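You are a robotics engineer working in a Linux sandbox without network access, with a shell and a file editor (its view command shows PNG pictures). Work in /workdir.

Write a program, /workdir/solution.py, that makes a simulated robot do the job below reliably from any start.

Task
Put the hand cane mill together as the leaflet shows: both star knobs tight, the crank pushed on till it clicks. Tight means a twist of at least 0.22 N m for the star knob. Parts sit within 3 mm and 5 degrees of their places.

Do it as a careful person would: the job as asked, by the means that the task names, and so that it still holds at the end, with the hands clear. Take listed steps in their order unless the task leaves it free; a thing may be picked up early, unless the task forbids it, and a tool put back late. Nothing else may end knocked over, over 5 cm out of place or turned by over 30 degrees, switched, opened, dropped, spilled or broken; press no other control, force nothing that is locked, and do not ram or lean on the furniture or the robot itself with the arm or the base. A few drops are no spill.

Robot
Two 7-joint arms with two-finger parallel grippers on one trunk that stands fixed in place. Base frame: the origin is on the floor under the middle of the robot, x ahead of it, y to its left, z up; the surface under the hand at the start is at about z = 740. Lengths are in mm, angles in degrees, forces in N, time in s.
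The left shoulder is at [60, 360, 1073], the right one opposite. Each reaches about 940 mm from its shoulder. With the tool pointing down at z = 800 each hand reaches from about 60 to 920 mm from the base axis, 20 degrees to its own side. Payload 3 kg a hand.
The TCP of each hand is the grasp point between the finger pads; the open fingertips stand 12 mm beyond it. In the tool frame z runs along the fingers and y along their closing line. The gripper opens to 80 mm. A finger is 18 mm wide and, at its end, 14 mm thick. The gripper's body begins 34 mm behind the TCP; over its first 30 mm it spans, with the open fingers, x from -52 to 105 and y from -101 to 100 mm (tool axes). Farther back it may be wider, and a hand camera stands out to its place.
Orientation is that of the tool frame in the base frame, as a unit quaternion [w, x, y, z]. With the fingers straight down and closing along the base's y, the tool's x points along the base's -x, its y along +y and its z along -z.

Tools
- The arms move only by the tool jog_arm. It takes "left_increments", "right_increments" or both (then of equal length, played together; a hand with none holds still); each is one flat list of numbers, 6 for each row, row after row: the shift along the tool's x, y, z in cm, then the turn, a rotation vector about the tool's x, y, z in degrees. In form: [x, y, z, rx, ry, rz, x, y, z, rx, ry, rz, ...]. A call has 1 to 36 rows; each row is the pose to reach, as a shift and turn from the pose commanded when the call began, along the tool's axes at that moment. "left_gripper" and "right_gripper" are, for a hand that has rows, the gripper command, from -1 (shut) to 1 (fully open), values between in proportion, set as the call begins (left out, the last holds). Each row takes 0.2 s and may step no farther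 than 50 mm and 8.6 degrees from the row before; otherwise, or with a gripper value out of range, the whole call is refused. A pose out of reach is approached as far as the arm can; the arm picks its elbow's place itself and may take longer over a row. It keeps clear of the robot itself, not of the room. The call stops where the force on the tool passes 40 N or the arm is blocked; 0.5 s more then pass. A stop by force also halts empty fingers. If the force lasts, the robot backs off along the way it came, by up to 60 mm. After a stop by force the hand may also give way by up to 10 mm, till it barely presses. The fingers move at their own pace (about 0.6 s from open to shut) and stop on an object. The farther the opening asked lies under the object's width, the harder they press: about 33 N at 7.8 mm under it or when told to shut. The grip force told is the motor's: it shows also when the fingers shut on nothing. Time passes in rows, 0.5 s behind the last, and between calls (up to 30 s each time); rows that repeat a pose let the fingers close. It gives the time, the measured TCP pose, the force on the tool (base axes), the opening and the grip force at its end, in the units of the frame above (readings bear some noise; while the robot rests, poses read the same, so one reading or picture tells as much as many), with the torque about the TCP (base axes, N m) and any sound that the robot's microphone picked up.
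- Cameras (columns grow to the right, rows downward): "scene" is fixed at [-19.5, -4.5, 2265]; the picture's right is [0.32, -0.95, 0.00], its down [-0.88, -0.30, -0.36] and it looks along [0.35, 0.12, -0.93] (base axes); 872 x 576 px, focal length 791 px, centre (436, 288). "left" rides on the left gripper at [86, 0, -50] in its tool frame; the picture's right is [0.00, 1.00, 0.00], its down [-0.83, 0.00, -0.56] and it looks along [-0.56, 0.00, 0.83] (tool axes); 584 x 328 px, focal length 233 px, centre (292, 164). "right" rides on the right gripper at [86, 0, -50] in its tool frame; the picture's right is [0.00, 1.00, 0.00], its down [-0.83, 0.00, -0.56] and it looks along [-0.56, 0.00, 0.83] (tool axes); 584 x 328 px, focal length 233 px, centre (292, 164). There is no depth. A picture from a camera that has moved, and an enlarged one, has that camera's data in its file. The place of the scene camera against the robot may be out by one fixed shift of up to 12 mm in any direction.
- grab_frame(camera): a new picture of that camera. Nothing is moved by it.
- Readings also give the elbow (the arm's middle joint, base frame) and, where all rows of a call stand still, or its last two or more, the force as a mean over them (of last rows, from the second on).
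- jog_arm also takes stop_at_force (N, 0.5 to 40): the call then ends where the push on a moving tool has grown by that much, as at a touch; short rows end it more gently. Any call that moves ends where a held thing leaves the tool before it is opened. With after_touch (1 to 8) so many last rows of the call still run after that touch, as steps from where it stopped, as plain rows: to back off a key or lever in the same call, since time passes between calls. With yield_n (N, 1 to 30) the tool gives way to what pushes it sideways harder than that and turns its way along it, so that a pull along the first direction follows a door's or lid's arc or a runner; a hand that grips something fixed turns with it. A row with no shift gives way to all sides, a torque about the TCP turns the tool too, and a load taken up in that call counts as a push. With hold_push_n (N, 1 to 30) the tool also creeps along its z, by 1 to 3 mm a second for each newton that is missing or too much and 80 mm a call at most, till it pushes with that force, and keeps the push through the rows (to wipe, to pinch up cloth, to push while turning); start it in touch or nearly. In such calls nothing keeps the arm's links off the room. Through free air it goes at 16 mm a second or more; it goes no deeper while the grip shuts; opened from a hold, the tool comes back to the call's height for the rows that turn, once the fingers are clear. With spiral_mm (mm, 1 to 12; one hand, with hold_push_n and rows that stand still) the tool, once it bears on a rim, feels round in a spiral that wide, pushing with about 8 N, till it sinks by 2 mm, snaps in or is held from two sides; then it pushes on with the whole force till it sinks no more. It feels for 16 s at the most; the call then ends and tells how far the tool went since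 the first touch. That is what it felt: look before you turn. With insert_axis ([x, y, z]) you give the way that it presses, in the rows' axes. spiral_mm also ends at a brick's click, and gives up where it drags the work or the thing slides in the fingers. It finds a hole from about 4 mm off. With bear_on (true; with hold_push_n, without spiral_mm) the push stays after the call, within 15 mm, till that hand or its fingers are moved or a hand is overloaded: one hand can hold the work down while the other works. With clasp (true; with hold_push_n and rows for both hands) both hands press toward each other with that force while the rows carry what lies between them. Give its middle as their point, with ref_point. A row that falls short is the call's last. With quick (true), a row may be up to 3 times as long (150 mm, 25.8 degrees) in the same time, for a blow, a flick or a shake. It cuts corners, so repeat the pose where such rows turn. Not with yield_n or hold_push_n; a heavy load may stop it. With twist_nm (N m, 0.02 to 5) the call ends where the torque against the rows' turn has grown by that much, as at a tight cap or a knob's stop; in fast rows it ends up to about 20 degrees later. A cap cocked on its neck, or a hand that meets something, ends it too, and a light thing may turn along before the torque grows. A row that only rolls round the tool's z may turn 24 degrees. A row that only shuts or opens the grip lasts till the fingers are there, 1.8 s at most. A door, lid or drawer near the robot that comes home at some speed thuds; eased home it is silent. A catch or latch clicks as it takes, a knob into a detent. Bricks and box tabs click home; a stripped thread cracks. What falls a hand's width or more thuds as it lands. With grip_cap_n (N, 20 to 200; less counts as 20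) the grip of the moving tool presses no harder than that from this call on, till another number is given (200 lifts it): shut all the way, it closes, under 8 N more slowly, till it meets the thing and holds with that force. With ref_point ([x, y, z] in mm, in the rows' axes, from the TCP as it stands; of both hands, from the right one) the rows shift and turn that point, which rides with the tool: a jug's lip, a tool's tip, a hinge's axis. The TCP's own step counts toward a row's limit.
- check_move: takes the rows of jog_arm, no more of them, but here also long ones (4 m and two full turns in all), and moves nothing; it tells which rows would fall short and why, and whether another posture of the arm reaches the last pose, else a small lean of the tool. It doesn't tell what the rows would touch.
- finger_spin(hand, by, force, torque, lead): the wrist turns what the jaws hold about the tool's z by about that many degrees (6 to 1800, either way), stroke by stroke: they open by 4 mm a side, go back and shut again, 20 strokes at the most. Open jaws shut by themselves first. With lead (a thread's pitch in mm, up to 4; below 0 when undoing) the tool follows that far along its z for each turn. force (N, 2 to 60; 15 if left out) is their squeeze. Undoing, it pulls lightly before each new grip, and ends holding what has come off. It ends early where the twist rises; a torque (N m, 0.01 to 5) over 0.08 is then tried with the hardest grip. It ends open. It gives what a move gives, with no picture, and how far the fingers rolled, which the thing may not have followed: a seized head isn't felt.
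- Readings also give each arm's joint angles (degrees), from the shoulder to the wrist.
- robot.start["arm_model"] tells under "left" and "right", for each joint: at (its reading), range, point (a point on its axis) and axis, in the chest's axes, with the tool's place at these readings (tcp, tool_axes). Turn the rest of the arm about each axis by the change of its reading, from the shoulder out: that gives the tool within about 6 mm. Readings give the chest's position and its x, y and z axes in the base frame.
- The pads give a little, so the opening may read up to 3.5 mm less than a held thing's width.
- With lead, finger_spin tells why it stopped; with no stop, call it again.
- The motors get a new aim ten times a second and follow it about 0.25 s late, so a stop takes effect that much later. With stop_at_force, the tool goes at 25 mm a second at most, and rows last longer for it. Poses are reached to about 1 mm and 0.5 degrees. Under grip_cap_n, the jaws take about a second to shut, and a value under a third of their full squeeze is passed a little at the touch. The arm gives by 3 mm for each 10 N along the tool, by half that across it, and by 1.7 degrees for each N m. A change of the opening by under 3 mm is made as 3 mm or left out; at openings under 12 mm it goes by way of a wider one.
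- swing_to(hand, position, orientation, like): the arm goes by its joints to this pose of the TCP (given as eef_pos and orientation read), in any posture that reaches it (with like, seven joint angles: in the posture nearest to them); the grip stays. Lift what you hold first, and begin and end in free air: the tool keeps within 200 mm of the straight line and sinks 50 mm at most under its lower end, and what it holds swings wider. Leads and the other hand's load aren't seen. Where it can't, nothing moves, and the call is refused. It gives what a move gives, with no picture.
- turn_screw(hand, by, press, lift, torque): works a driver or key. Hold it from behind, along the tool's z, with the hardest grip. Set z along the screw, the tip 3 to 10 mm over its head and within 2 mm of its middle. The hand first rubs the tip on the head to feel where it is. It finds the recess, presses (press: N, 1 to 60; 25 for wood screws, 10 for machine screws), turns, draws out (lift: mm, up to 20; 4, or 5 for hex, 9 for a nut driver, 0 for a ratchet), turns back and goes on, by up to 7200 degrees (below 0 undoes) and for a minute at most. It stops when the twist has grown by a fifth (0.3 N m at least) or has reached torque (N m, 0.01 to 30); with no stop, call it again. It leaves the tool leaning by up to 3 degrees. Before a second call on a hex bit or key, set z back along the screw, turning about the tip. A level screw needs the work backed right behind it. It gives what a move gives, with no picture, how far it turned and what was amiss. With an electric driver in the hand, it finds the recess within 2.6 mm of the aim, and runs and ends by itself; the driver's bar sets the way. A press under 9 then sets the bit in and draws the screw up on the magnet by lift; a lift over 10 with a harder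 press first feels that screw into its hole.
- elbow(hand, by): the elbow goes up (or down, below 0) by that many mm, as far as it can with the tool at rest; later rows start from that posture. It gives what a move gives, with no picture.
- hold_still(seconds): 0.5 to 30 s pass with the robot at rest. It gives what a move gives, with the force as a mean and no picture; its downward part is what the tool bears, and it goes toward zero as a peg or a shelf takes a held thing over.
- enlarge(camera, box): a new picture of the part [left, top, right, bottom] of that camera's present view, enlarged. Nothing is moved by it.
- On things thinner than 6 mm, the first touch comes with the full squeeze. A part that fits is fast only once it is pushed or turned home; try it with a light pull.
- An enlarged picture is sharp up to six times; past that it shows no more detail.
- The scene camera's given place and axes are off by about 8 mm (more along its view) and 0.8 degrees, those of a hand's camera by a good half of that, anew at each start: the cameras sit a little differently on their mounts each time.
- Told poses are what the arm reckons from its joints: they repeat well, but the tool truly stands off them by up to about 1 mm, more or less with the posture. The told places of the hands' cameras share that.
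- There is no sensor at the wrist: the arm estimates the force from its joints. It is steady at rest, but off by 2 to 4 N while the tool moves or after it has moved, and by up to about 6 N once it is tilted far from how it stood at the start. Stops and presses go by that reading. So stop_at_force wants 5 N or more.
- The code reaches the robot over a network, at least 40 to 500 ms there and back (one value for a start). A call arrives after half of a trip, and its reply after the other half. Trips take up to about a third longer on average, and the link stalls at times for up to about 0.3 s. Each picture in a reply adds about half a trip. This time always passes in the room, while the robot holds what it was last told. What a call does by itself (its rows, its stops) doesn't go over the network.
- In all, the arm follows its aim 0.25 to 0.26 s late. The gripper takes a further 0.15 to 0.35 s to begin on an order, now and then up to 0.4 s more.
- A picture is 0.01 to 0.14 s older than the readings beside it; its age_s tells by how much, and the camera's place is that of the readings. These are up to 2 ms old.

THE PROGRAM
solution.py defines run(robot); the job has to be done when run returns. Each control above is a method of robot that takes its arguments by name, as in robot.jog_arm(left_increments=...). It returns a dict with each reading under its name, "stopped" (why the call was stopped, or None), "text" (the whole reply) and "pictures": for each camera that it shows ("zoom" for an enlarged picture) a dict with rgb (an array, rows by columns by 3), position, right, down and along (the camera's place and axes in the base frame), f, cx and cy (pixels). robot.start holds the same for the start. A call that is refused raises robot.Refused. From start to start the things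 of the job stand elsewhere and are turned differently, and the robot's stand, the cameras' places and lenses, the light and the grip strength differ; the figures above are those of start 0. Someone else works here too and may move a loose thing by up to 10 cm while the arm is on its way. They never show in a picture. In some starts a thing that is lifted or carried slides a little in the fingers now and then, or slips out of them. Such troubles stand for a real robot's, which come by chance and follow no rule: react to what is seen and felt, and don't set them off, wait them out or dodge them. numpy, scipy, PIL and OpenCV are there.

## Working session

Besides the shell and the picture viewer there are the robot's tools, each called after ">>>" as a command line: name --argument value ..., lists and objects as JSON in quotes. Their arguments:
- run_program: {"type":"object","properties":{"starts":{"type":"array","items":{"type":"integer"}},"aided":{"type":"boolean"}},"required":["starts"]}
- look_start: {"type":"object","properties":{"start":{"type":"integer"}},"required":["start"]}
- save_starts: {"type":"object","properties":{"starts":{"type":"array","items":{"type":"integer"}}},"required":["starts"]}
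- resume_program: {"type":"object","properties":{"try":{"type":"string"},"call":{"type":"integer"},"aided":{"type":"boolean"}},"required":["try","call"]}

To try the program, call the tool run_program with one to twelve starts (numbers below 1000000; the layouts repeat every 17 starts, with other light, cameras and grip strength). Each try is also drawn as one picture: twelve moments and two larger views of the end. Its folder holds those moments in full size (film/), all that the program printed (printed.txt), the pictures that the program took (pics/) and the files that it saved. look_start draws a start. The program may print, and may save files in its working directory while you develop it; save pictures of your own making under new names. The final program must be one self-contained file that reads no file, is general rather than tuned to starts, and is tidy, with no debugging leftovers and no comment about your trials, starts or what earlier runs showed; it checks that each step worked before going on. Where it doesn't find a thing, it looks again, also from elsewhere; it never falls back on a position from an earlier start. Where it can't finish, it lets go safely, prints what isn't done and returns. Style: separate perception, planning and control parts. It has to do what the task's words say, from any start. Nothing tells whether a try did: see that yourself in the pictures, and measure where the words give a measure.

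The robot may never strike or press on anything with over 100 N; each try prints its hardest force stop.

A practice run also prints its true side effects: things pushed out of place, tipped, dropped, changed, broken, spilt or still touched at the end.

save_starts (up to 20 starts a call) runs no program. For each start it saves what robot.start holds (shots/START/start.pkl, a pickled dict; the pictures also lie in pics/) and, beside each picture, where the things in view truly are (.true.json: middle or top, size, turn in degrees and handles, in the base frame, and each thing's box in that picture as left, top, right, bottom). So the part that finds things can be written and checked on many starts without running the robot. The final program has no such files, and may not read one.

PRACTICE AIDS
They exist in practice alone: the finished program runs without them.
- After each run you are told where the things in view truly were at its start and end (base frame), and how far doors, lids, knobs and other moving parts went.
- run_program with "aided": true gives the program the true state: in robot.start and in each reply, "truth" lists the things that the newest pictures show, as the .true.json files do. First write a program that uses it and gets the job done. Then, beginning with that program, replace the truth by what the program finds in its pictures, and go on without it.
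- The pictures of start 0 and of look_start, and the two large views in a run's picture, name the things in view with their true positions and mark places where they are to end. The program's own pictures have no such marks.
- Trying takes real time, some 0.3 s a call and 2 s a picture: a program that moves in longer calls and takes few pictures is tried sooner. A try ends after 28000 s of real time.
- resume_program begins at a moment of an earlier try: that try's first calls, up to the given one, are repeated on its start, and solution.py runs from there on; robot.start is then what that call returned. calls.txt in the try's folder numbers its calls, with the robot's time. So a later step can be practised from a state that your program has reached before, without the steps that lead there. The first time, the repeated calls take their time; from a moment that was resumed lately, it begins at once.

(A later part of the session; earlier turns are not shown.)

View /workdir/view/a.jpg

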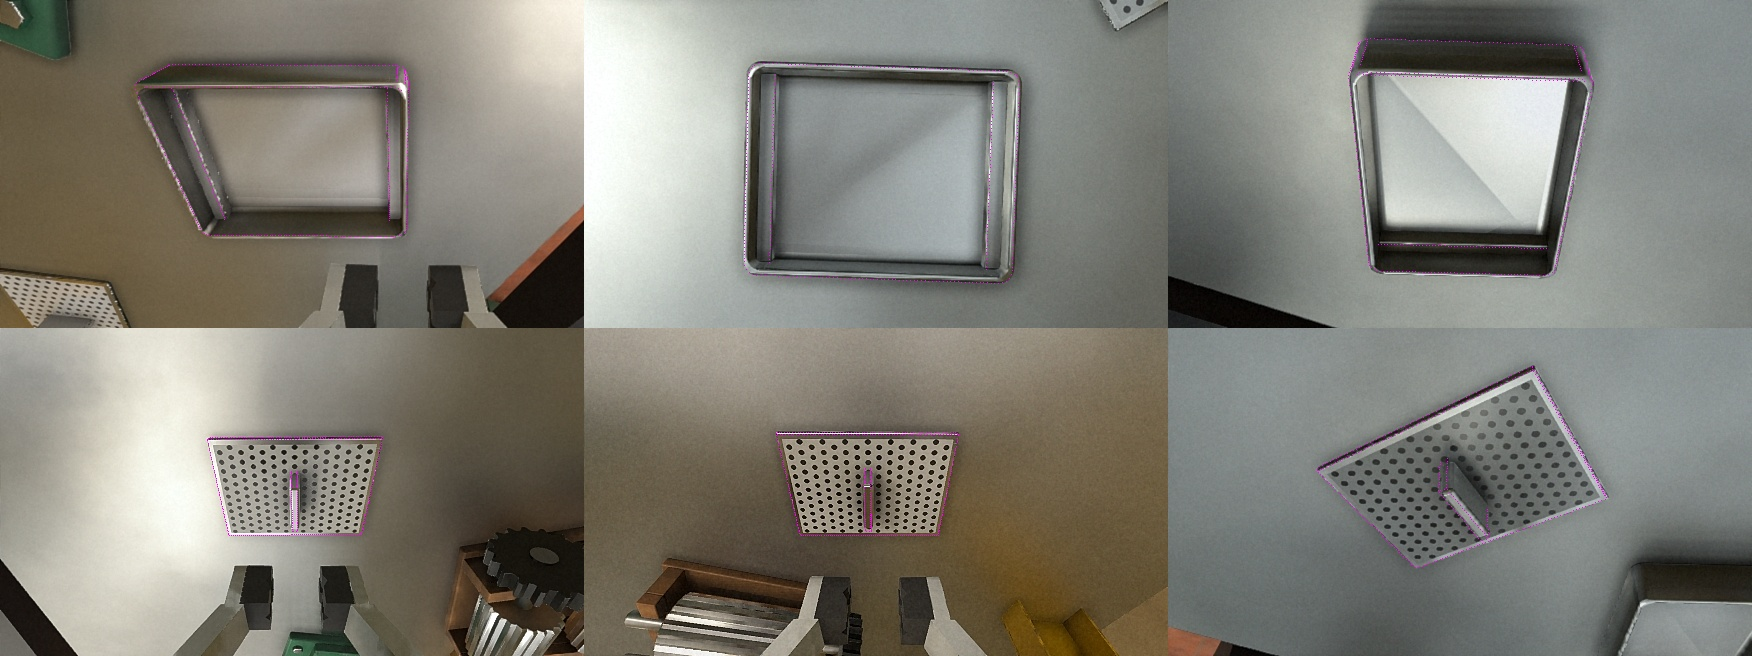

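```bash
cd /workdir && wc -l src/*.py dev/*.py && cat src/00_head.py src/10_shapes.py
```

```text
   205 src/00_head.py
   158 src/10_shapes.py
   232 src/20_view.py
   145 src/30_search.py
   136 src/35_scene.py
   108 src/40_steps.py
   297 src/45_plan.py
   113 src/60_arm.py
   163 src/70_job.py
    22 dev/ba0.py
    18 dev/c1.py
    24 dev/d1.py
    57 dev/d2.py
    23 dev/d3.py
    93 dev/debug.py
    45 dev/dims.py
    34 dev/dims2.py
    13 dev/dv.py
    30 dev/e1.py
    30 dev/e2.py
    28 dev/e3.py
    13 dev/e4.py
    15 dev/hooks.py
    18 dev/lib.py
    10 dev/m1.py
    13 dev/m2.py
    10 dev/m3.py
    11 dev/mont.py
    25 dev/p1.py
    14 dev/p2.py
    13 dev/pv.py
    29 dev/s1.py
    40 dev/t.py
    73 dev/xlib.py
  2258 total
"""Puts the hand cane mill together with two arms, in the order of the leaflet.

Geometry    rigid poses, and the parts and the hand as unions of convex pieces
Perception  finds those shapes in pictures by their edges and colours
Planning    arm postures, grips and ways that touch nothing
Control     motion, touch and grip of one arm
Job         the steps of the leaflet, each checked before the next

Lengths are in mm and angles in degrees. A pose is a 4 x 4 matrix.
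"""
import itertools
from dataclasses import dataclass, replace
from functools import cached_property, lru_cache

import cv2
import numpy as np
from scipy.ndimage import median_filter
from scipy.optimize import linear_sum_assignment
from scipy.spatial import ConvexHull, cKDTree
from scipy.spatial.transform import Rotation

# =============================================================================
# Geometry
# =============================================================================

TABLE = 740.0


def shift(x=0.0, y=0.0, z=0.0):
    pose = np.eye(4)
    pose[:3, 3] = x, y, z
    return pose


def screw(six):
    """The pose given by a shift and a rotation vector."""
    pose = shift(*six[:3])
    pose[:3, :3] = cv2.Rodrigues(np.radians(np.asarray(six[3:], float)))[0]
    return pose


def unscrew(pose):
    return np.r_[pose[:3, 3], Rotation.from_matrix(pose[:3, :3]).as_rotvec(degrees=True)]


def turn(x=0.0, y=0.0, z=0.0):
    return screw([0, 0, 0, x, y, z])


def inverse(pose):
    back = np.eye(4)
    back[:3, :3] = pose[:3, :3].T
    back[:3, 3] = -pose[:3, 3] @ pose[:3, :3]
    return back


def apply(pose, points):
    return np.asarray(points, float) @ pose[:3, :3].T + pose[:3, 3]


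def pose_from_axes(position, axes):
    pose = shift(*position)
    left, _, right = np.linalg.svd(np.transpose(axes))
    pose[:3, :3] = left @ right
    return pose


def blend(first, second, share):
    return first @ screw(unscrew(inverse(first) @ second) * share)


def apart(first, second):
    """Distance and angle between two poses."""
    six = unscrew(inverse(first) @ second)
    return np.linalg.norm(six[:3]), np.linalg.norm(six[3:])


def heading(pose):
    return np.degrees(np.arctan2(pose[1, 0], pose[0, 0]))


def unit(vectors):
    return vectors / np.maximum(np.linalg.norm(vectors, axis=-1, keepdims=True), 1e-9)


DOWN = turn(y=180)


class Piece:
    """The convex hull of some corners, with the tint of its surface."""

    def __init__(self, corners, tint=None):
        self.corners = np.asarray(corners, float)
        self.tint = tint

    def moved(self, pose):
        return Piece(apply(pose, self.corners), self.tint)

    @cached_property
    def hull(self):
        return ConvexHull(self.corners)

    @cached_property
    def planes(self):
        return np.unique(self.hull.equations.round(5), axis=0)

    def edges(self):
        """Each edge as the numbers of its corners and the normals of its two faces."""
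        normals, faces = self.hull.equations[:, :3], self.hull.simplices
        for face, neighbours in enumerate(self.hull.neighbors):
            for k, other in enumerate(neighbours):
                if other > face and normals[face] @ normals[other] < 0.99999:
                    yield faces[face, k - 1], faces[face, k - 2], normals[face], normals[other]


def box(x, y, z, tint=None):
    """A box from a range along each axis; a single number is a half width."""
    return Piece(list(itertools.product(*[(-r, r) if np.isscalar(r) else r for r in (x, y, z)])), tint)


def lathe(profile, tint=None, at=(0, 0), sides=24):
    """A round piece about an upright axis, from pairs of radius and height."""
    angles = (np.arange(sides) + 0.5) * 2 * np.pi / sides
    return Piece([(at[0] + r * np.cos(a), at[1] + r * np.sin(a), z) for r, z in profile for a in angles], tint)


def rod(radius, low, high, tint=None, at=(0, 0)):
    return lathe([(radius, low), (radius, high)], tint, at)


def loft(sections, tint=None):
    """A piece through level rectangles, each given as ranges in x and y and a height."""
    return Piece(np.vstack([box(x, y, (z,)).corners for x, y, z in sections]), tint)


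class Shape:
    """A rigid union of convex pieces, with points along its edges and on its skin."""

    def __init__(self, pieces, spacing=1.5):
        self.pieces = list(pieces)
        self.spacing = spacing
        self.corners = np.vstack([piece.corners for piece in self.pieces])
        self.middle = (self.corners.min(0) + self.corners.max(0)) / 2
        self.radius = np.linalg.norm(self.corners - self.middle, axis=1).max()
        self.planes = np.vstack([piece.planes for piece in self.pieces]).astype(np.float32)
        self.firsts = np.cumsum([0] + [len(piece.planes) for piece in self.pieces[:-1]])

    def heights(self, points):
        return np.asarray(points, np.float32) @ self.planes[:, :3].T + self.planes[:, 3]

    def clearance(self, points):
        """How far, at least, each point lies outside the shape; below zero inside it."""
        return np.maximum.reduceat(self.heights(points), self.firsts, axis=1).min(axis=1)

    def hides(self, points, eye, margin):
        """Whether the shape, grown by the margin, lies between each point and the eye."""
        here, there = self.heights(points) - margin, self.heights(eye) - margin
        with np.errstate(divide="ignore", invalid="ignore"):
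            crossing = here / (here - there)
        enter = np.where(here > 0, np.where(there > 0, 2, crossing), 0)
        leave = np.where((there > 0) & (here <= 0), crossing, 1)
        return (np.maximum.reduceat(enter, self.firsts, axis=1)
                < np.minimum.reduceat(leave, self.firsts, axis=1)).any(axis=1)

    @cached_property
    def edges(self):
        """Points on the outer edges: place, direction and the normals on both sides."""
        rows = []
        for piece in self.pieces:
            for i, j, first, second in piece.edges():
                start, span = piece.corners[i], piece.corners[j] - piece.corners[i]
                count = max(1, round(np.linalg.norm(span) / self.spacing))
                rows += [(start + span * (k + 0.5) / count, span, first, second) for k in range(count)]
        place, span, first, second = np.transpose(rows, (1, 0, 2))
        outer = np.ones(len(place), bool)
        for normal in (first, second, unit(first + second)):
            outer &= self.clearance(place + 0.3 * normal) > 0.1
        return place[outer], unit(span[outer]), first[outer], second[outer]

    @cached_property
    def skin(self):
        """Points spread over the outer faces: place, normal and tint."""
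        chance = np.random.default_rng(0)
        places, normals, tints = [], [], []
        for piece in self.pieces:
            faces = piece.corners[piece.hull.simplices]
            areas = np.linalg.norm(np.cross(faces[:, 1] - faces[:, 0], faces[:, 2] - faces[:, 0]), axis=1) / 2
            count = int(areas.sum() / (2 * self.spacing) ** 2) + 1
            chosen = chance.choice(len(faces), count, p=areas / areas.sum())
            places.append(np.einsum("nk,nkd->nd", chance.dirichlet([1, 1, 1], count), faces[chosen]))
            normals.append(piece.hull.equations[chosen, :3])
            tints += [piece.tint or ""] * count
        places, normals = np.vstack(places), np.vstack(normals)
        outer = self.clearance(places + 0.3 * normals) > 0.1
        return places[outer], normals[outer], np.array(tints)[outer]

    @cached_property
    def wires(self):
        return np.vstack([self.corners, self.edges[0]])

    def least_clearance(self, points, enough):
        low, high = self.corners.min(0) - enough, self.corners.max(0) + enough
        near = points[((points > low) & (points < high)).all(axis=1)]
        return min(float(self.clearance(near).min()), enough) if len(near) else enough



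# The mill's axes: the origin is on the table midway between the uprights, y runs
# along the rollers towards the gears and z is up.
SIDES = (-1, 1)
UPRIGHT = 58.5
STUD = 21.35
POST_TOP = 155.0
STUD_TOP = 179.5
LONG_SHAFT = 100.0


def frame_shape():
    pieces = [box(70.3, (-80.2, 117.8), (0, 6.3), "green")]
    for side in SIDES:
        thick, thin = (side * UPRIGHT + np.array([-half, half]) for half in (7.85, 6.3))
        pieces.append(loft([(46, thick, 6.3), (28.8, thick, 51.8)], "green"))
        for post in SIDES:
            wide, narrow = (post * np.array([inner, 28.8]) for inner in (13.9, 15.55))
            top, tip = (STUD_TOP, 3.0) if post == side else (164.4, 2.5)
            pieces += [loft([(wide, thick, 51.8), (wide, thick, 150.9), (narrow, thin, POST_TOP)], "green"),
                       lathe([(3.8, POST_TOP), (3.8, top - 2), (tip, top)], at=(post * STUD, side * UPRIGHT), sides=16),
                       lathe([(5.2, 6.3), (5.2, 11.9)], at=(post * 58.5, 17.2 + side * 83.7), sides=12)]
        pieces += [box((side * 57.05, side * 61.4), 29.9, (6.3, 15), "green"),
                   box((side * 37.3, side * 41.2), (72.25, 115.7), (6.3, 16), "green"),
                   box(41.2, (94 + side * 17.15, 94 + side * 21.7), (6.3, 16), "green")]
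    return Shape(pieces, 2.5)


def pan_shape():
    outer = np.array([(43, 50), (41.5, 53.5), (38, 55), (-38, 55), (-41.5, 53.5), (-43, 50)])
    outer = np.vstack([outer, -outer])
    rims = (outer, outer * [0.942, 0.955])
    walls = [Piece([(*rim[k - j], z) for rim in rims for j in (0, 1) for z in (0, 24)]) for k in range(len(outer))]
    ledges = [box(40, (side * 46, side * 52.5), (2, 13)) for side in SIDES]
    return Shape([box(41, 53, (0, 2)), *walls, *ledges], 2.5)


def block_shape(height, top_groove, bottom_groove, pin=False):
    angles = np.linspace(0, np.pi, 7)
    across, deep = 6.5 * np.cos(angles), 6.5 * np.sin(angles)
    pieces = [Piece([(12.5 * end, across[j], z) for end in SIDES for j in (k, k + 1)
                     for z in (deep[j] * bottom_groove, height - deep[j] * top_groove)], "brass") for k in range(6)]
    for side in SIDES:
        pieces.append(box(12.5, (side * 6.5, side * 13), (0, height), "brass"))
        pieces += [box((end * 8.75, end * 12.5), (side * 13, side * 19), (0, height), "brass") for end in SIDES]
    if pin:
        pieces.append(lathe([(4, height), (4, 28), (2.7, 30)], "brass", sides=16))
    return Shape(pieces, 1.2)


def roller_shape(shaft):
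    pieces = [rod(21.8, -44, 44), rod(5.8, 44, 80.2), rod(25.5, 80.2, 93.5, "black"),
              lathe([(5.8, -44), (5.8, 2 - shaft), (4.8, -shaft)])]
    return Shape([piece.moved(turn(x=-90)) for piece in pieces], 2.0)


def bridge_shape():
    hole_rims = [rod(4.7, 9, 10.15, at=(i * UPRIGHT, j * STUD)) for i in SIDES for j in SIDES]
    return Shape([box(69, 29, (0, 10), "green"), *hole_rims], 2.0)


def knob_shape():
    outline = [(0, 0), (12.5, 7.2), (16.4, 3.7), (18, 1.4)]
    levels = [(0.88, 13), (1, 16.6), (1, 24.6), (0.86, 28)]
    lobe = Piece([(x * size, y * size * side, z) for x, y in outline for side in SIDES for size, z in levels], "black")
    return Shape([rod(9.1, 0, 13, "black"), *[lobe.moved(turn(z=30 + 60 * k)) for k in range(6)]], 1.2)


def cover_shape():
    walls = [box(16, (side * 34, side * 36), (0, 143), "yellow") for side in SIDES]
    return Shape([box((-16, -14), 36, (0, 143), "yellow"), box(16, 36, (141, 143), "yellow"), *walls], 2.5)


def crank_shape():
    pieces = [rod(12, 0, 24), box((0, 97.5), 7.7, (17, 24)),
              lathe([(8, 24), (11.4, 32), (11.4, 88), (9, 94.5)], "wood", at=(88.5, 0))]
    return Shape([piece.moved(turn(x=90)) for piece in pieces])


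def rack_shape():
    cheeks = [box(62, (side * 52.4, side * 64.1), (4, 37.5), "wood") for side in SIDES]
    return Shape([box(68, 69.7, (0, 4), "wood"), *cheeks], 3.0)


@dataclass(frozen=True, eq=False)
class Kind:
    """A sort of thing: how many there are, the turn after which it looks the same, and its height as laid out."""
    name: str
    shape: Shape
    tint: str
    count: int = 1
    period: float = 180.0
    level: float = 0.0

    @cached_property
    def patch(self):
        """The middle and the radius of the part that has the tint."""
        places, _, tints = self.shape.skin
        places = places[tints == (self.tint or "")]
        return places.mean(0), 1.2 * np.sqrt(places.var(0).sum())


ROUND = 1.0
FRAME = Kind("frame", frame_shape(), "green", period=360)
PAN = Kind("juice pan", pan_shape(), None)
SIEVE = Kind("pulp sieve", Shape([box(38.2, 50.2, (0, 2.8)), box(17, 2.4, (2.8, 20.7))], 2.0), None)
LOW_BLOCK = Kind("low bearing block", block_shape(17.8, True, False), "brass", 2)
TALL_BLOCK = Kind("tall bearing block", block_shape(49, True, True), "brass", 2)
PINNED_BLOCK = Kind("pinned bearing block", block_shape(17.8, False, True, pin=True), "brass", 2)
SHORT_ROLLER = Kind("short roller", roller_shape(74), "black", period=360, level=35.8)
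LONG_ROLLER = Kind("long roller", roller_shape(LONG_SHAFT), "black", period=360, level=35.8)
BUFFER = Kind("rubber buffer", Shape([lathe([(9.6, 0), (11, 2), (11, 14), (9.6, 16)], "red")], 1.0), "red", 2, ROUND)
BRIDGE = Kind("bridge plate", bridge_shape(), "green", level=14)
KNOB = Kind("star knob", knob_shape(), "black", 2, 60)
COVER = Kind("gear cover", cover_shape(), "yellow", period=360)
CRANK = Kind("crank", crank_shape(), "wood", period=360, level=12)
RACK = Kind("roller rack", rack_shape(), "wood")
LEAFLET = Kind("leaflet", Shape([box((0, 297), 210, (-2, 0)).moved(turn(y=-60))], 5.0), None, period=360)
STAND = Kind("bridge stand", Shape([box(46, 29, (0, 14), "wood")], 3.0), "wood")


@dataclass(eq=False)
class Thing:
    kind: Kind
    pose: np.ndarray
    score: float = 0.0
    loose: bool = True

    @property
    def solid(self):
        return self.kind.shape, self.pose

    @property
    def middle(self):
        return apply(self.pose, self.kind.shape.middle)


@lru_cache(maxsize=200)
def fingers_shape(opening):
    """The fingers in the tool's axes."""
    pieces = []
    for side in SIDES:
        def span(inner, outer):
            return side * (opening / 2 + np.array([inner, outer]))
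        pieces += [loft([(8.8, layer, -5.2), (8.8, layer, 9.5), (6.5, layer, 12)]) for layer in (span(0, 9.5), span(9.5, 14.5))]
        pieces += [loft([(9, span(7.9, 15.5), -5.2), (10.5, span(18, 26), -23)]), box(10.5, span(12, 26), (-34, -23))]
    return Shape(pieces, 1.0)


HAND_BODY = Shape([loft([(20, 100, -34), (29, 100, -60), (29, 100, -107)]), box((73, 106), 12, (-83, -50)),
                   loft([((20, 40), 5, -98), ((20, 30), 5, -90), ((74, 84), 5, -70)]), box((-52, -29), 16, (-80, -45)),
                   lathe([(45, -107), (45, -260)], sides=12), box(30, (-88, 100), (-146, -107))])


@lru_cache(maxsize=None)
def hand_shape(opening):
    return Shape(fingers_shape(opening).pieces + HAND_BODY.pieces, 3.0)
```

```bash
cd /workdir && cat src/20_view.py src/30_search.py
```

```text
# =============================================================================
# Perception
# =============================================================================


def sample(image, pixels):
    pixels = np.asarray(pixels, np.float32)
    return cv2.remap(image, pixels[..., 0], pixels[..., 1], cv2.INTER_LINEAR)


def ramp(values, low, high):
    return np.clip((values - low) / (high - low), 0, 1)


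def edge_strength(steep, askew=0.0):
    """From 0 for the grain of a picture to 1 for a strong edge that runs the expected way."""
    return steep ** 4 / (steep ** 4 + (2.5 * askew) ** 4 + 2.5 ** 4) * np.sqrt(steep / (steep + 6))


def thinned(indices, most):
    return indices[np.linspace(0, len(indices) - 1, min(most, len(indices))).astype(int)]


# Each tint from a pixel's redness, yellowness and darkness.
TINTS = {
    "green": lambda r, y, d: ramp(-r, 0.12, 0.28) * ramp(y, -0.1, 0.05),
    "red": lambda r, y, d: ramp(r - 1.5 * y, 0.25, 0.45),
    "yellow": lambda r, y, d: ramp(y - 2 * r, 0.2, 0.45) * ramp(r, 0.08, 0.18),
    "brass": lambda r, y, d: ramp(r, 0.1, 0.2) * ramp(y, 0.2, 0.35) * ramp(y - r, 0, 0.15),
    "wood": lambda r, y, d: ramp(r, 0.12, 0.22) * ramp(y, 0.12, 0.22) * ramp(abs(y - r), 0.35, 0.15),
    "black": lambda r, y, d: ramp(d, 0.3, 0.55) * ramp(abs(r) + abs(y), 0.5, 0.3),
}
BEARINGS = 8


class View:
    """A picture with the pose of its camera, and the shapes known to stand in its way."""

    def __init__(self, picture, correction, blockers=()):
        self.rgb = np.asarray(picture["rgb"])
        self.told = pose_from_axes(picture["position"], [picture[k] for k in ("right", "down", "along")])
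        self.pose = self.told @ correction
        self.focal = picture["f"]
        self.centre = np.array([picture["cx"], picture["cy"]]) - 0.5
        self.size = np.array(self.rgb.shape[1::-1])
        self.blockers = list(blockers)

    @property
    def eye(self):
        return self.pose[:3, 3]

    def project(self, points):
        local = apply(inverse(self.pose), points)
        return local[..., :2] / np.maximum(local[..., 2:], 1.0) * self.focal + self.centre

    def shows(self, pixels, border=3):
        return ((pixels > border) & (pixels < self.size - 1 - border)).all(axis=-1)

    def on_level(self, pixels, height):
        """The points at a given height that these pixels show."""
        flat = (np.asarray(pixels, float) - self.centre) / self.focal
        rays = flat @ self.pose[:3, :2].T + self.pose[:3, 2]
        return self.eye + rays * (height - self.eye[2]) / np.minimum(rays[..., 2:], -1e-3)

    def scale(self, points):
        """Pixels to the millimetre at these points."""
        return self.focal / np.maximum((points - self.eye) @ self.pose[:3, 2], 1.0)

    @cached_property
    def slopes(self):
        """Slopes of brightness and of two colour contrasts along x and y, in units of the grain."""
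        root = np.sqrt(self.rgb.astype(np.float32) + 4)
        mix = np.float32([[0.3, 0.5, 0.2], [0.8, -0.8, 0], [0.35, 0.35, -0.7]])
        channels = cv2.GaussianBlur(root @ mix.T / root.mean(), (0, 0), 0.9)
        across, down = (cv2.Scharr(channels, -1, *order, scale=1 / 32) for order in ((1, 0), (0, 1)))
        grain = np.percentile(np.hypot(across, down)[::3, ::3], 40, axis=(0, 1))
        grain = np.hypot(grain, 0.0015).astype(np.float32)
        return across / grain, down / grain

    @cached_property
    def hues(self):
        rgb = cv2.GaussianBlur(self.rgb.astype(np.float32), (0, 0), 1.0)
        red, green, blue = cv2.split(np.log(rgb + np.median(rgb[::4, ::4]) / 18 + 0.5))
        coarse = cv2.resize(green, None, fx=1 / 16, fy=1 / 16, interpolation=cv2.INTER_AREA)
        around = np.maximum(median_filter(coarse, 9), np.median(coarse) - 0.15)
        return red - green, green - blue, cv2.resize(around, tuple(self.size)) - green

    def tinted(self, tint):
        return TINTS[tint](*self.hues)

    @cached_property
    def bearings(self):
        """For each direction, a picture of the edges that run that way, from 0 to 255."""
        across, down = self.slopes
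        xx, yy, xy = (cv2.blur(np.einsum("ijk,ijk->ij", a, b), (3, 3))
                      for a, b in ((across, across), (down, down), (across, down)))
        clear = np.hypot(xx - yy, 2 * xy) + 1e-6
        strength = 255 * edge_strength(np.sqrt(clear)) / clear ** 2
        angles = np.arange(BEARINGS, dtype=np.float32) * np.float32(2 * np.pi / BEARINGS)
        return [(strength * np.maximum((xx - yy) * np.cos(a) + 2 * xy * np.sin(a), 0) ** 2).astype(np.uint8) for a in angles]

    def silhouette(self, solids, tint=...):
        """The pixels that these shapes cover, or only those that show a given tint."""
        mask = np.zeros(self.size[::-1], np.uint8)
        pieces = [(apply(pose, piece.corners), piece.tint) for shape, pose in solids for piece in shape.pieces]
        for corners, own in sorted(pieces, key=lambda piece: -np.linalg.norm(piece[0].mean(0) - self.eye)):
            if ((corners - self.eye) @ self.pose[:3, 2]).min() > 5:
                hull = cv2.convexHull(np.round(self.project(corners) * 8).astype(np.int32))
                cv2.fillConvexPoly(mask, hull, int(tint in (..., own)), shift=3)
        return mask

    @cached_property
    def hidden(self):
        return self.silhouette(self.blockers)

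    def unhidden(self, points, shape, pose, others):
        """Which points of a shape are in the picture with nothing known in front of them."""
        seen = self.shows(self.project(points))
        blockers = [(blocker, place, 0.7) for blocker, place in [*self.blockers, *others] if place is not pose]
        for blocker, place, margin in [(shape, pose, 0.01), *blockers]:
            offset = apply(place, blocker.middle) - self.eye
            near = seen & (np.linalg.norm(np.cross(unit(points - self.eye), offset), axis=1) < blocker.radius + 1)
            if near.any():
                back = inverse(place)
                seen[near] = ~blocker.hides(apply(back, points[near]), apply(back, self.eye), margin)
        return seen

    def outline(self, shape, pose, others=(), most=1500):
        """The visible edge points of a shape: places, pixels and unit normals in the picture."""
        place, along, first, second = shape.edges
        sight = apply(inverse(pose), self.eye) - place
        front, back = (first * sight).sum(1) > 0, (second * sight).sum(1) > 0
        drawn = np.flatnonzero((front != back) | (front & ((first * second).sum(1) < 0.6)))
        drawn = thinned(drawn[self.shows(self.project(apply(pose, place[drawn])))], most)
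        lifted = place[drawn] + 0.2 * unit(first[drawn] + second[drawn])
        drawn = drawn[self.unhidden(apply(pose, lifted), shape, pose, others)]
        points = apply(pose, place[drawn])
        pixels = self.project(points)
        tangents = self.project(points + along[drawn] @ pose[:3, :3].T) - pixels
        broadside = np.linalg.norm(tangents, axis=1) > 0.25 * self.scale(points)
        return points[broadside], pixels[broadside], unit(tangents[broadside])[:, ::-1] * [1, -1]

    def face(self, shape, pose, tint, others=(), most=40):
        """Visible points of a shape's skin that have a tint."""
        places, normals, tints = shape.skin
        facing = (normals * unit(apply(inverse(pose), self.eye) - places)).sum(1) > 0.3
        chosen = thinned(np.flatnonzero(facing & (tints == tint)), most)
        points = apply(pose, places[chosen] + 0.2 * normals[chosen])
        return points[self.unhidden(points, shape, pose, others)]


class EdgeMatch:
    """The edges of a picture that lie near the visible edges of a shape."""

    def __init__(self, view, shape, pose, reach, others=()):
        self.view = view
        self.points, pixels, normals = view.outline(shape, pose, others)
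        self.scale = view.scale(self.points)
        flat = (pixels - view.centre) / view.focal
        self.pull = np.c_[normals, -(normals * flat).sum(1)] @ view.pose[:3, :3].T
        self.gaps = self.strengths = np.zeros((len(pixels), 1))
        if len(pixels):
            self._find_peaks(pixels, normals, int(np.clip(reach * self.scale.max(), 3, 60)) + 2)

    def _find_peaks(self, pixels, normals, span):
        steps = np.arange(-span, span + 1)
        lines = pixels[:, None] + steps[:, None] * normals[:, None]
        tangents = (normals[:, ::-1] * [1, -1])[:, None]
        across, down = (sum(sample(slope, lines + k * tangents) for k in (-2, 0, 2)) / 3 for slope in self.view.slopes)
        nx, ny = normals.astype(np.float32).T[:, :, None, None]
        steep = np.linalg.norm(across * nx + down * ny, axis=2)
        askew = np.linalg.norm(across * ny - down * nx, axis=2)[:, 1:-1]
        before, here, after = steep[:, :-2], steep[:, 1:-1], steep[:, 2:]
        strength = edge_strength(here, askew) * ((here >= before) & (here > after))
        gaps = steps[1:-1] + np.clip((after - before) / (2 * np.maximum(2 * here - before - after, 1e-6)), -1, 1)
        best = np.argsort(-strength, axis=1)[:, :6]
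        self.strengths = np.take_along_axis(strength, best, 1)
        self.gaps = np.take_along_axis(gaps, best, 1) / self.scale[:, None]

    def levers(self, pose):
        """How far each edge point moves across its edge for a small screw in the axes of a pose."""
        pull = self.pull @ pose[:3, :3]
        return np.c_[pull, np.radians(np.cross(apply(inverse(pose), self.points), pull))]

    def vote(self, moved, spread):
        """The gap that each point has to close and the weight of that, after it has moved so far."""
        spread = np.hypot(spread, 0.5 / self.scale)
        odds = self.strengths * np.exp(-0.5 * ((self.gaps - moved[:, None]) / spread[:, None]) ** 2)
        total = odds.sum(1)
        return (odds * self.gaps).sum(1) / (total + 1e-9), total / (total + 0.25) / spread ** 2 / (6 + len(total) / 25)

    def agreement(self):
        """For each point, how well an edge of the picture lies on it, from 0 to 1."""
        spread = np.hypot(0.4, 0.7 / self.scale)[:, None]
        return (self.strengths * np.exp(-0.5 * (self.gaps / spread) ** 2)).max(1)


def settle(matches, levers, offset, slack, reach):
    """The step of some parameters that lays the edges on the pictures', held back by their slack."""
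    step = np.zeros(len(slack))
    for spread in np.geomspace(max(reach / 2, 0.25), max(reach / 6, 0.2), 8):
        stiffness, force = np.diag(slack ** -2.0), -offset / slack ** 2
        for match, lever in zip(matches, levers):
            gap, weight = match.vote(lever @ step, spread)
            stiffness += lever.T @ (lever * weight[:, None])
            force += lever.T @ (gap * weight)
        step = np.linalg.solve(stiffness, force)
    return step


def narrowing(reach):
    return [reach / 2 ** k for k in range(5) if reach / 2 ** k > 0.9] + [0.6]


def fit(views, shape, guess, slack, reach, others=(), axes=None):
    """The pose near a guess at which a shape's edges lie on those of the views.

    The slack tells how far the guess may be out along and about its own axes, or the ones given."""
    first = axes = guess if axes is None else axes
    within = inverse(axes) @ guess
    for now in narrowing(reach):
        matches = [EdgeMatch(view, shape, axes @ within, now, others) for view in views]
        levers = [match.levers(axes) for match in matches]
        axes = axes @ screw(settle(matches, levers, unscrew(inverse(first) @ axes), np.array(slack, float), now))
    return axes @ within


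def edge_score(views, shape, pose, others=()):
    agreement = np.concatenate([EdgeMatch(view, shape, pose, 1, others).agreement() for view in views])
    return agreement.sum() / (len(agreement) + 5)



FAIR_MATCH, CLEAR_MATCH = 0.22, 0.4
FIXED = 0.001


def grown(mask, pixels):
    side = 2 * int(round(pixels)) + 1
    return cv2.dilate(mask, np.ones((side, side), np.uint8))


def tint_score(view, kind, pose, others=()):
    """The share of a thing's picture that has its tint, less the share of its surroundings that has."""
    free = view.silhouette([*view.blockers, *others]) == 0
    whole, inside = (view.silhouette([(kind.shape, pose)], tint) for tint in (..., kind.tint))
    margin = min(2 + 4 * view.scale(pose[:3, 3]), 20)
    tinted = view.tinted(kind.tint)
    inner, outer = tinted[free & (inside > 0)], tinted[free & (grown(inside, margin) > grown(whole, 1))]
    return inner.sum() / (len(inner) + 5) - outer.sum() / (len(outer) + 5)


def likeness(views, kind, pose, others=()):
    """How well the views agree with a thing at a pose, from 0 to 1."""
    score = edge_score(views, kind.shape, pose, others)
    if kind.tint:
        score *= ramp(np.mean([tint_score(view, kind, pose, others) for view in views]), -0.3, 0.9)
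    return score


def plain_stretch(view, frame):
    """The pixels of bare table top: the plain grey stretch on which the frame stands."""
    redness, yellowness, _ = view.hues
    rough = (cv2.blur(np.max(view.bearings, axis=0), (3, 3)) > 70) | (abs(redness) > 0.18) | (abs(yellowness) > 0.35)
    _, labels = cv2.connectedComponents(1 - grown(np.uint8(rough), 3), connectivity=4)
    beside = labels[(grown(view.silhouette([frame.solid]), 30) > 0) & (labels > 0)]
    return np.uint8(labels == np.bincount(beside).argmax())


def hull_pixels(mask):
    return cv2.convexHull(cv2.findNonZero(np.uint8(mask)))[:, 0]


def table_top(view, plain):
    rim = view.on_level(hull_pixels(plain), TABLE)
    return Shape([Piece(np.vstack([rim - (0, 0, 1000), rim + (0, 0, 1000)]))])


def strangers(view, plain, known):
    """The room that unknown things on the table may take up."""
    rest = cv2.fillConvexPoly(np.zeros_like(plain), hull_pixels(plain), 1)
    rest[(grown(plain, 3) > 0) | (grown(view.silhouette([*view.blockers, *known]), 8) > 0)] = 0
    count, labels = cv2.connectedComponents(cv2.morphologyEx(rest, cv2.MORPH_OPEN, np.ones((19, 19), np.uint8)))
    outlines = [hull_pixels(labels == label) for label in range(1, count)]
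    return [(Shape([Piece(np.vstack([view.on_level(outline, TABLE + z) for z in (0, 120)]))], 6.0), np.eye(4))
            for outline in outlines]


def blobs(view, kind, others, table, most):
    """Points where the picture has a patch of a kind's size and tint, or of edges, that nothing known explains."""
    middle, radius = kind.patch
    height = TABLE + kind.level + middle[2]
    sign = view.tinted(kind.tint) if kind.tint else np.max(view.bearings, axis=0) / np.float32(100)
    sign = sign * (grown(view.silhouette([*view.blockers, *others]), 3) == 0)
    step = max(radius / 6, 3)
    ground = np.stack(np.meshgrid(np.arange(150, 1250, step), np.arange(-900, 1000, step), height, indexing="ij"), -1)[:, :, 0]
    flat = sample(cv2.GaussianBlur(sign, (0, 0), np.clip(view.scale(ground).min() * step / 2, 0.5, 4)), view.project(ground))
    contrast = cv2.GaussianBlur(flat, (0, 0), 0.6 * radius / step) - cv2.GaussianBlur(flat, (0, 0), 1.5 * radius / step)
    peaks = (contrast == grown(contrast, radius / step / 1.5)) & (contrast > 0.04)
    spots = ground[peaks][np.argsort(-contrast[peaks])]
    return spots[table.clearance(spots) < 0][:most]


def sweep(view, kind, poses, radius, step, others=(), most=3):
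    """The likeliest few of some poses, each tried at all level shifts within a radius."""
    across = np.arange(-(radius // step), radius // step + 1) * step
    shifts = np.array([(x, y, 0) for x in across for y in across if np.hypot(x, y) <= radius])
    blur = np.clip(step * view.scale(poses[0][:3, 3]), 1, 16)
    bearings = np.array([cv2.GaussianBlur(grown(edges, blur / 2), (0, 0), blur / 2) for edges in view.bearings])
    tinted = view.tinted(kind.tint) if kind.tint else None

    def cells(points):
        pixels = np.clip(np.round(view.project(points + shifts[:, None])).astype(int), 0, view.size - 1)
        return pixels[..., 1], pixels[..., 0]

    tried = []
    for pose in poses:
        points, _, normals = view.outline(kind.shape, pose, others, 160)
        bearing = np.round(np.arctan2(normals[:, 1], normals[:, 0]) / np.pi * BEARINGS).astype(int) % BEARINGS
        scores = bearings[(bearing, *cells(points))].sum(1) / 255 / (len(points) + 5)
        if kind.tint:
            face = view.face(kind.shape, pose, kind.tint, others)
            scores += 0.4 * tinted[cells(face)].sum(1) / (len(face) + 1)
        tried += [(scores[k], shift(*shifts[k]) @ pose) for k in np.argsort(-scores)[:3]]
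    best = []
    for _, pose in sorted(tried, key=lambda entry: -entry[0]):
        if len(best) < most and all(displacement(kind.shape, pose, other) > 2.5 * step for other in best):
            best.append(pose)
    return best


def displacement(shape, first, second):
    """How far the corner that moves most goes between two poses."""
    return np.linalg.norm(apply(first, shape.corners) - apply(second, shape.corners), axis=1).max()


def standing_slack(kind, level):
    return [level, level, FIXED, FIXED, FIXED, FIXED if kind.period == ROUND else 10]


def search(views, kind, guess, radius, span, others=()):
    """The best match for a thing on the table, within a radius of a guess and a span of turns about the upright."""
    spot = apply(guess, kind.patch[0])
    step = max(kind.shape.radius / 18, 1.5 / views[-1].scale(spot), 1.5)
    farthest = np.linalg.norm((apply(guess, kind.shape.corners) - spot)[:, :2], axis=1).max()
    count = int(np.radians(span) * farthest / step / 3)
    poses = [shift(*spot) @ turn(z=k * span / (2 * count + 1)) @ shift(*-spot) @ guess for k in range(-count, count + 1)]
    fitted = [fit(views, kind.shape, pose, standing_slack(kind, 3 * step), 2 * step, others, shift(*pose[:3, 3]))
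              for pose in sweep(views[-1], kind, poses, radius, step, others)]
    return max((Thing(kind, pose, likeness(views, kind, pose, others)) for pose in fitted), key=lambda thing: thing.score)


def as_laid_out(view, kind, spot):
    """The pose of a thing that stands the right way up, with its tinted part where the view shows a spot."""
    middle = kind.patch[0]
    return shift(*view.on_level(view.project(spot), TABLE + kind.level + middle[2]) - middle)


def survey(overview, close_up, wanted, known, table):
    """Finds things of the wanted kinds, which may look alike, each at a spot of its own."""
    others = [thing.solid for thing in known]
    kinds = list(dict.fromkeys(wanted))
    rows = []
    for spot in blobs(overview, wanted[0], others, table, len(wanted) + 4):
        view = close_up(overview, spot, 2 * max(kind.shape.radius for kind in kinds))
        found = {kind: search([view], kind, as_laid_out(view, kind, spot), 6 + 0.4 * kind.patch[1], kind.period, others)
                 for kind in kinds}
        row = [found[kind] for kind in wanted]
        if all(np.linalg.norm(row[0].middle - earlier[0].middle) > 22 for earlier in rows):
            rows.append(row)
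        if sum(max(thing.score for thing in row) > CLEAR_MATCH for row in rows) >= len(wanted):
            break
    if not rows:
        return []
    pairs = linear_sum_assignment([[thing.score for thing in row] for row in rows], maximize=True)
    return [rows[i][j] for i, j in zip(*pairs) if rows[i][j].score > FAIR_MATCH]
```

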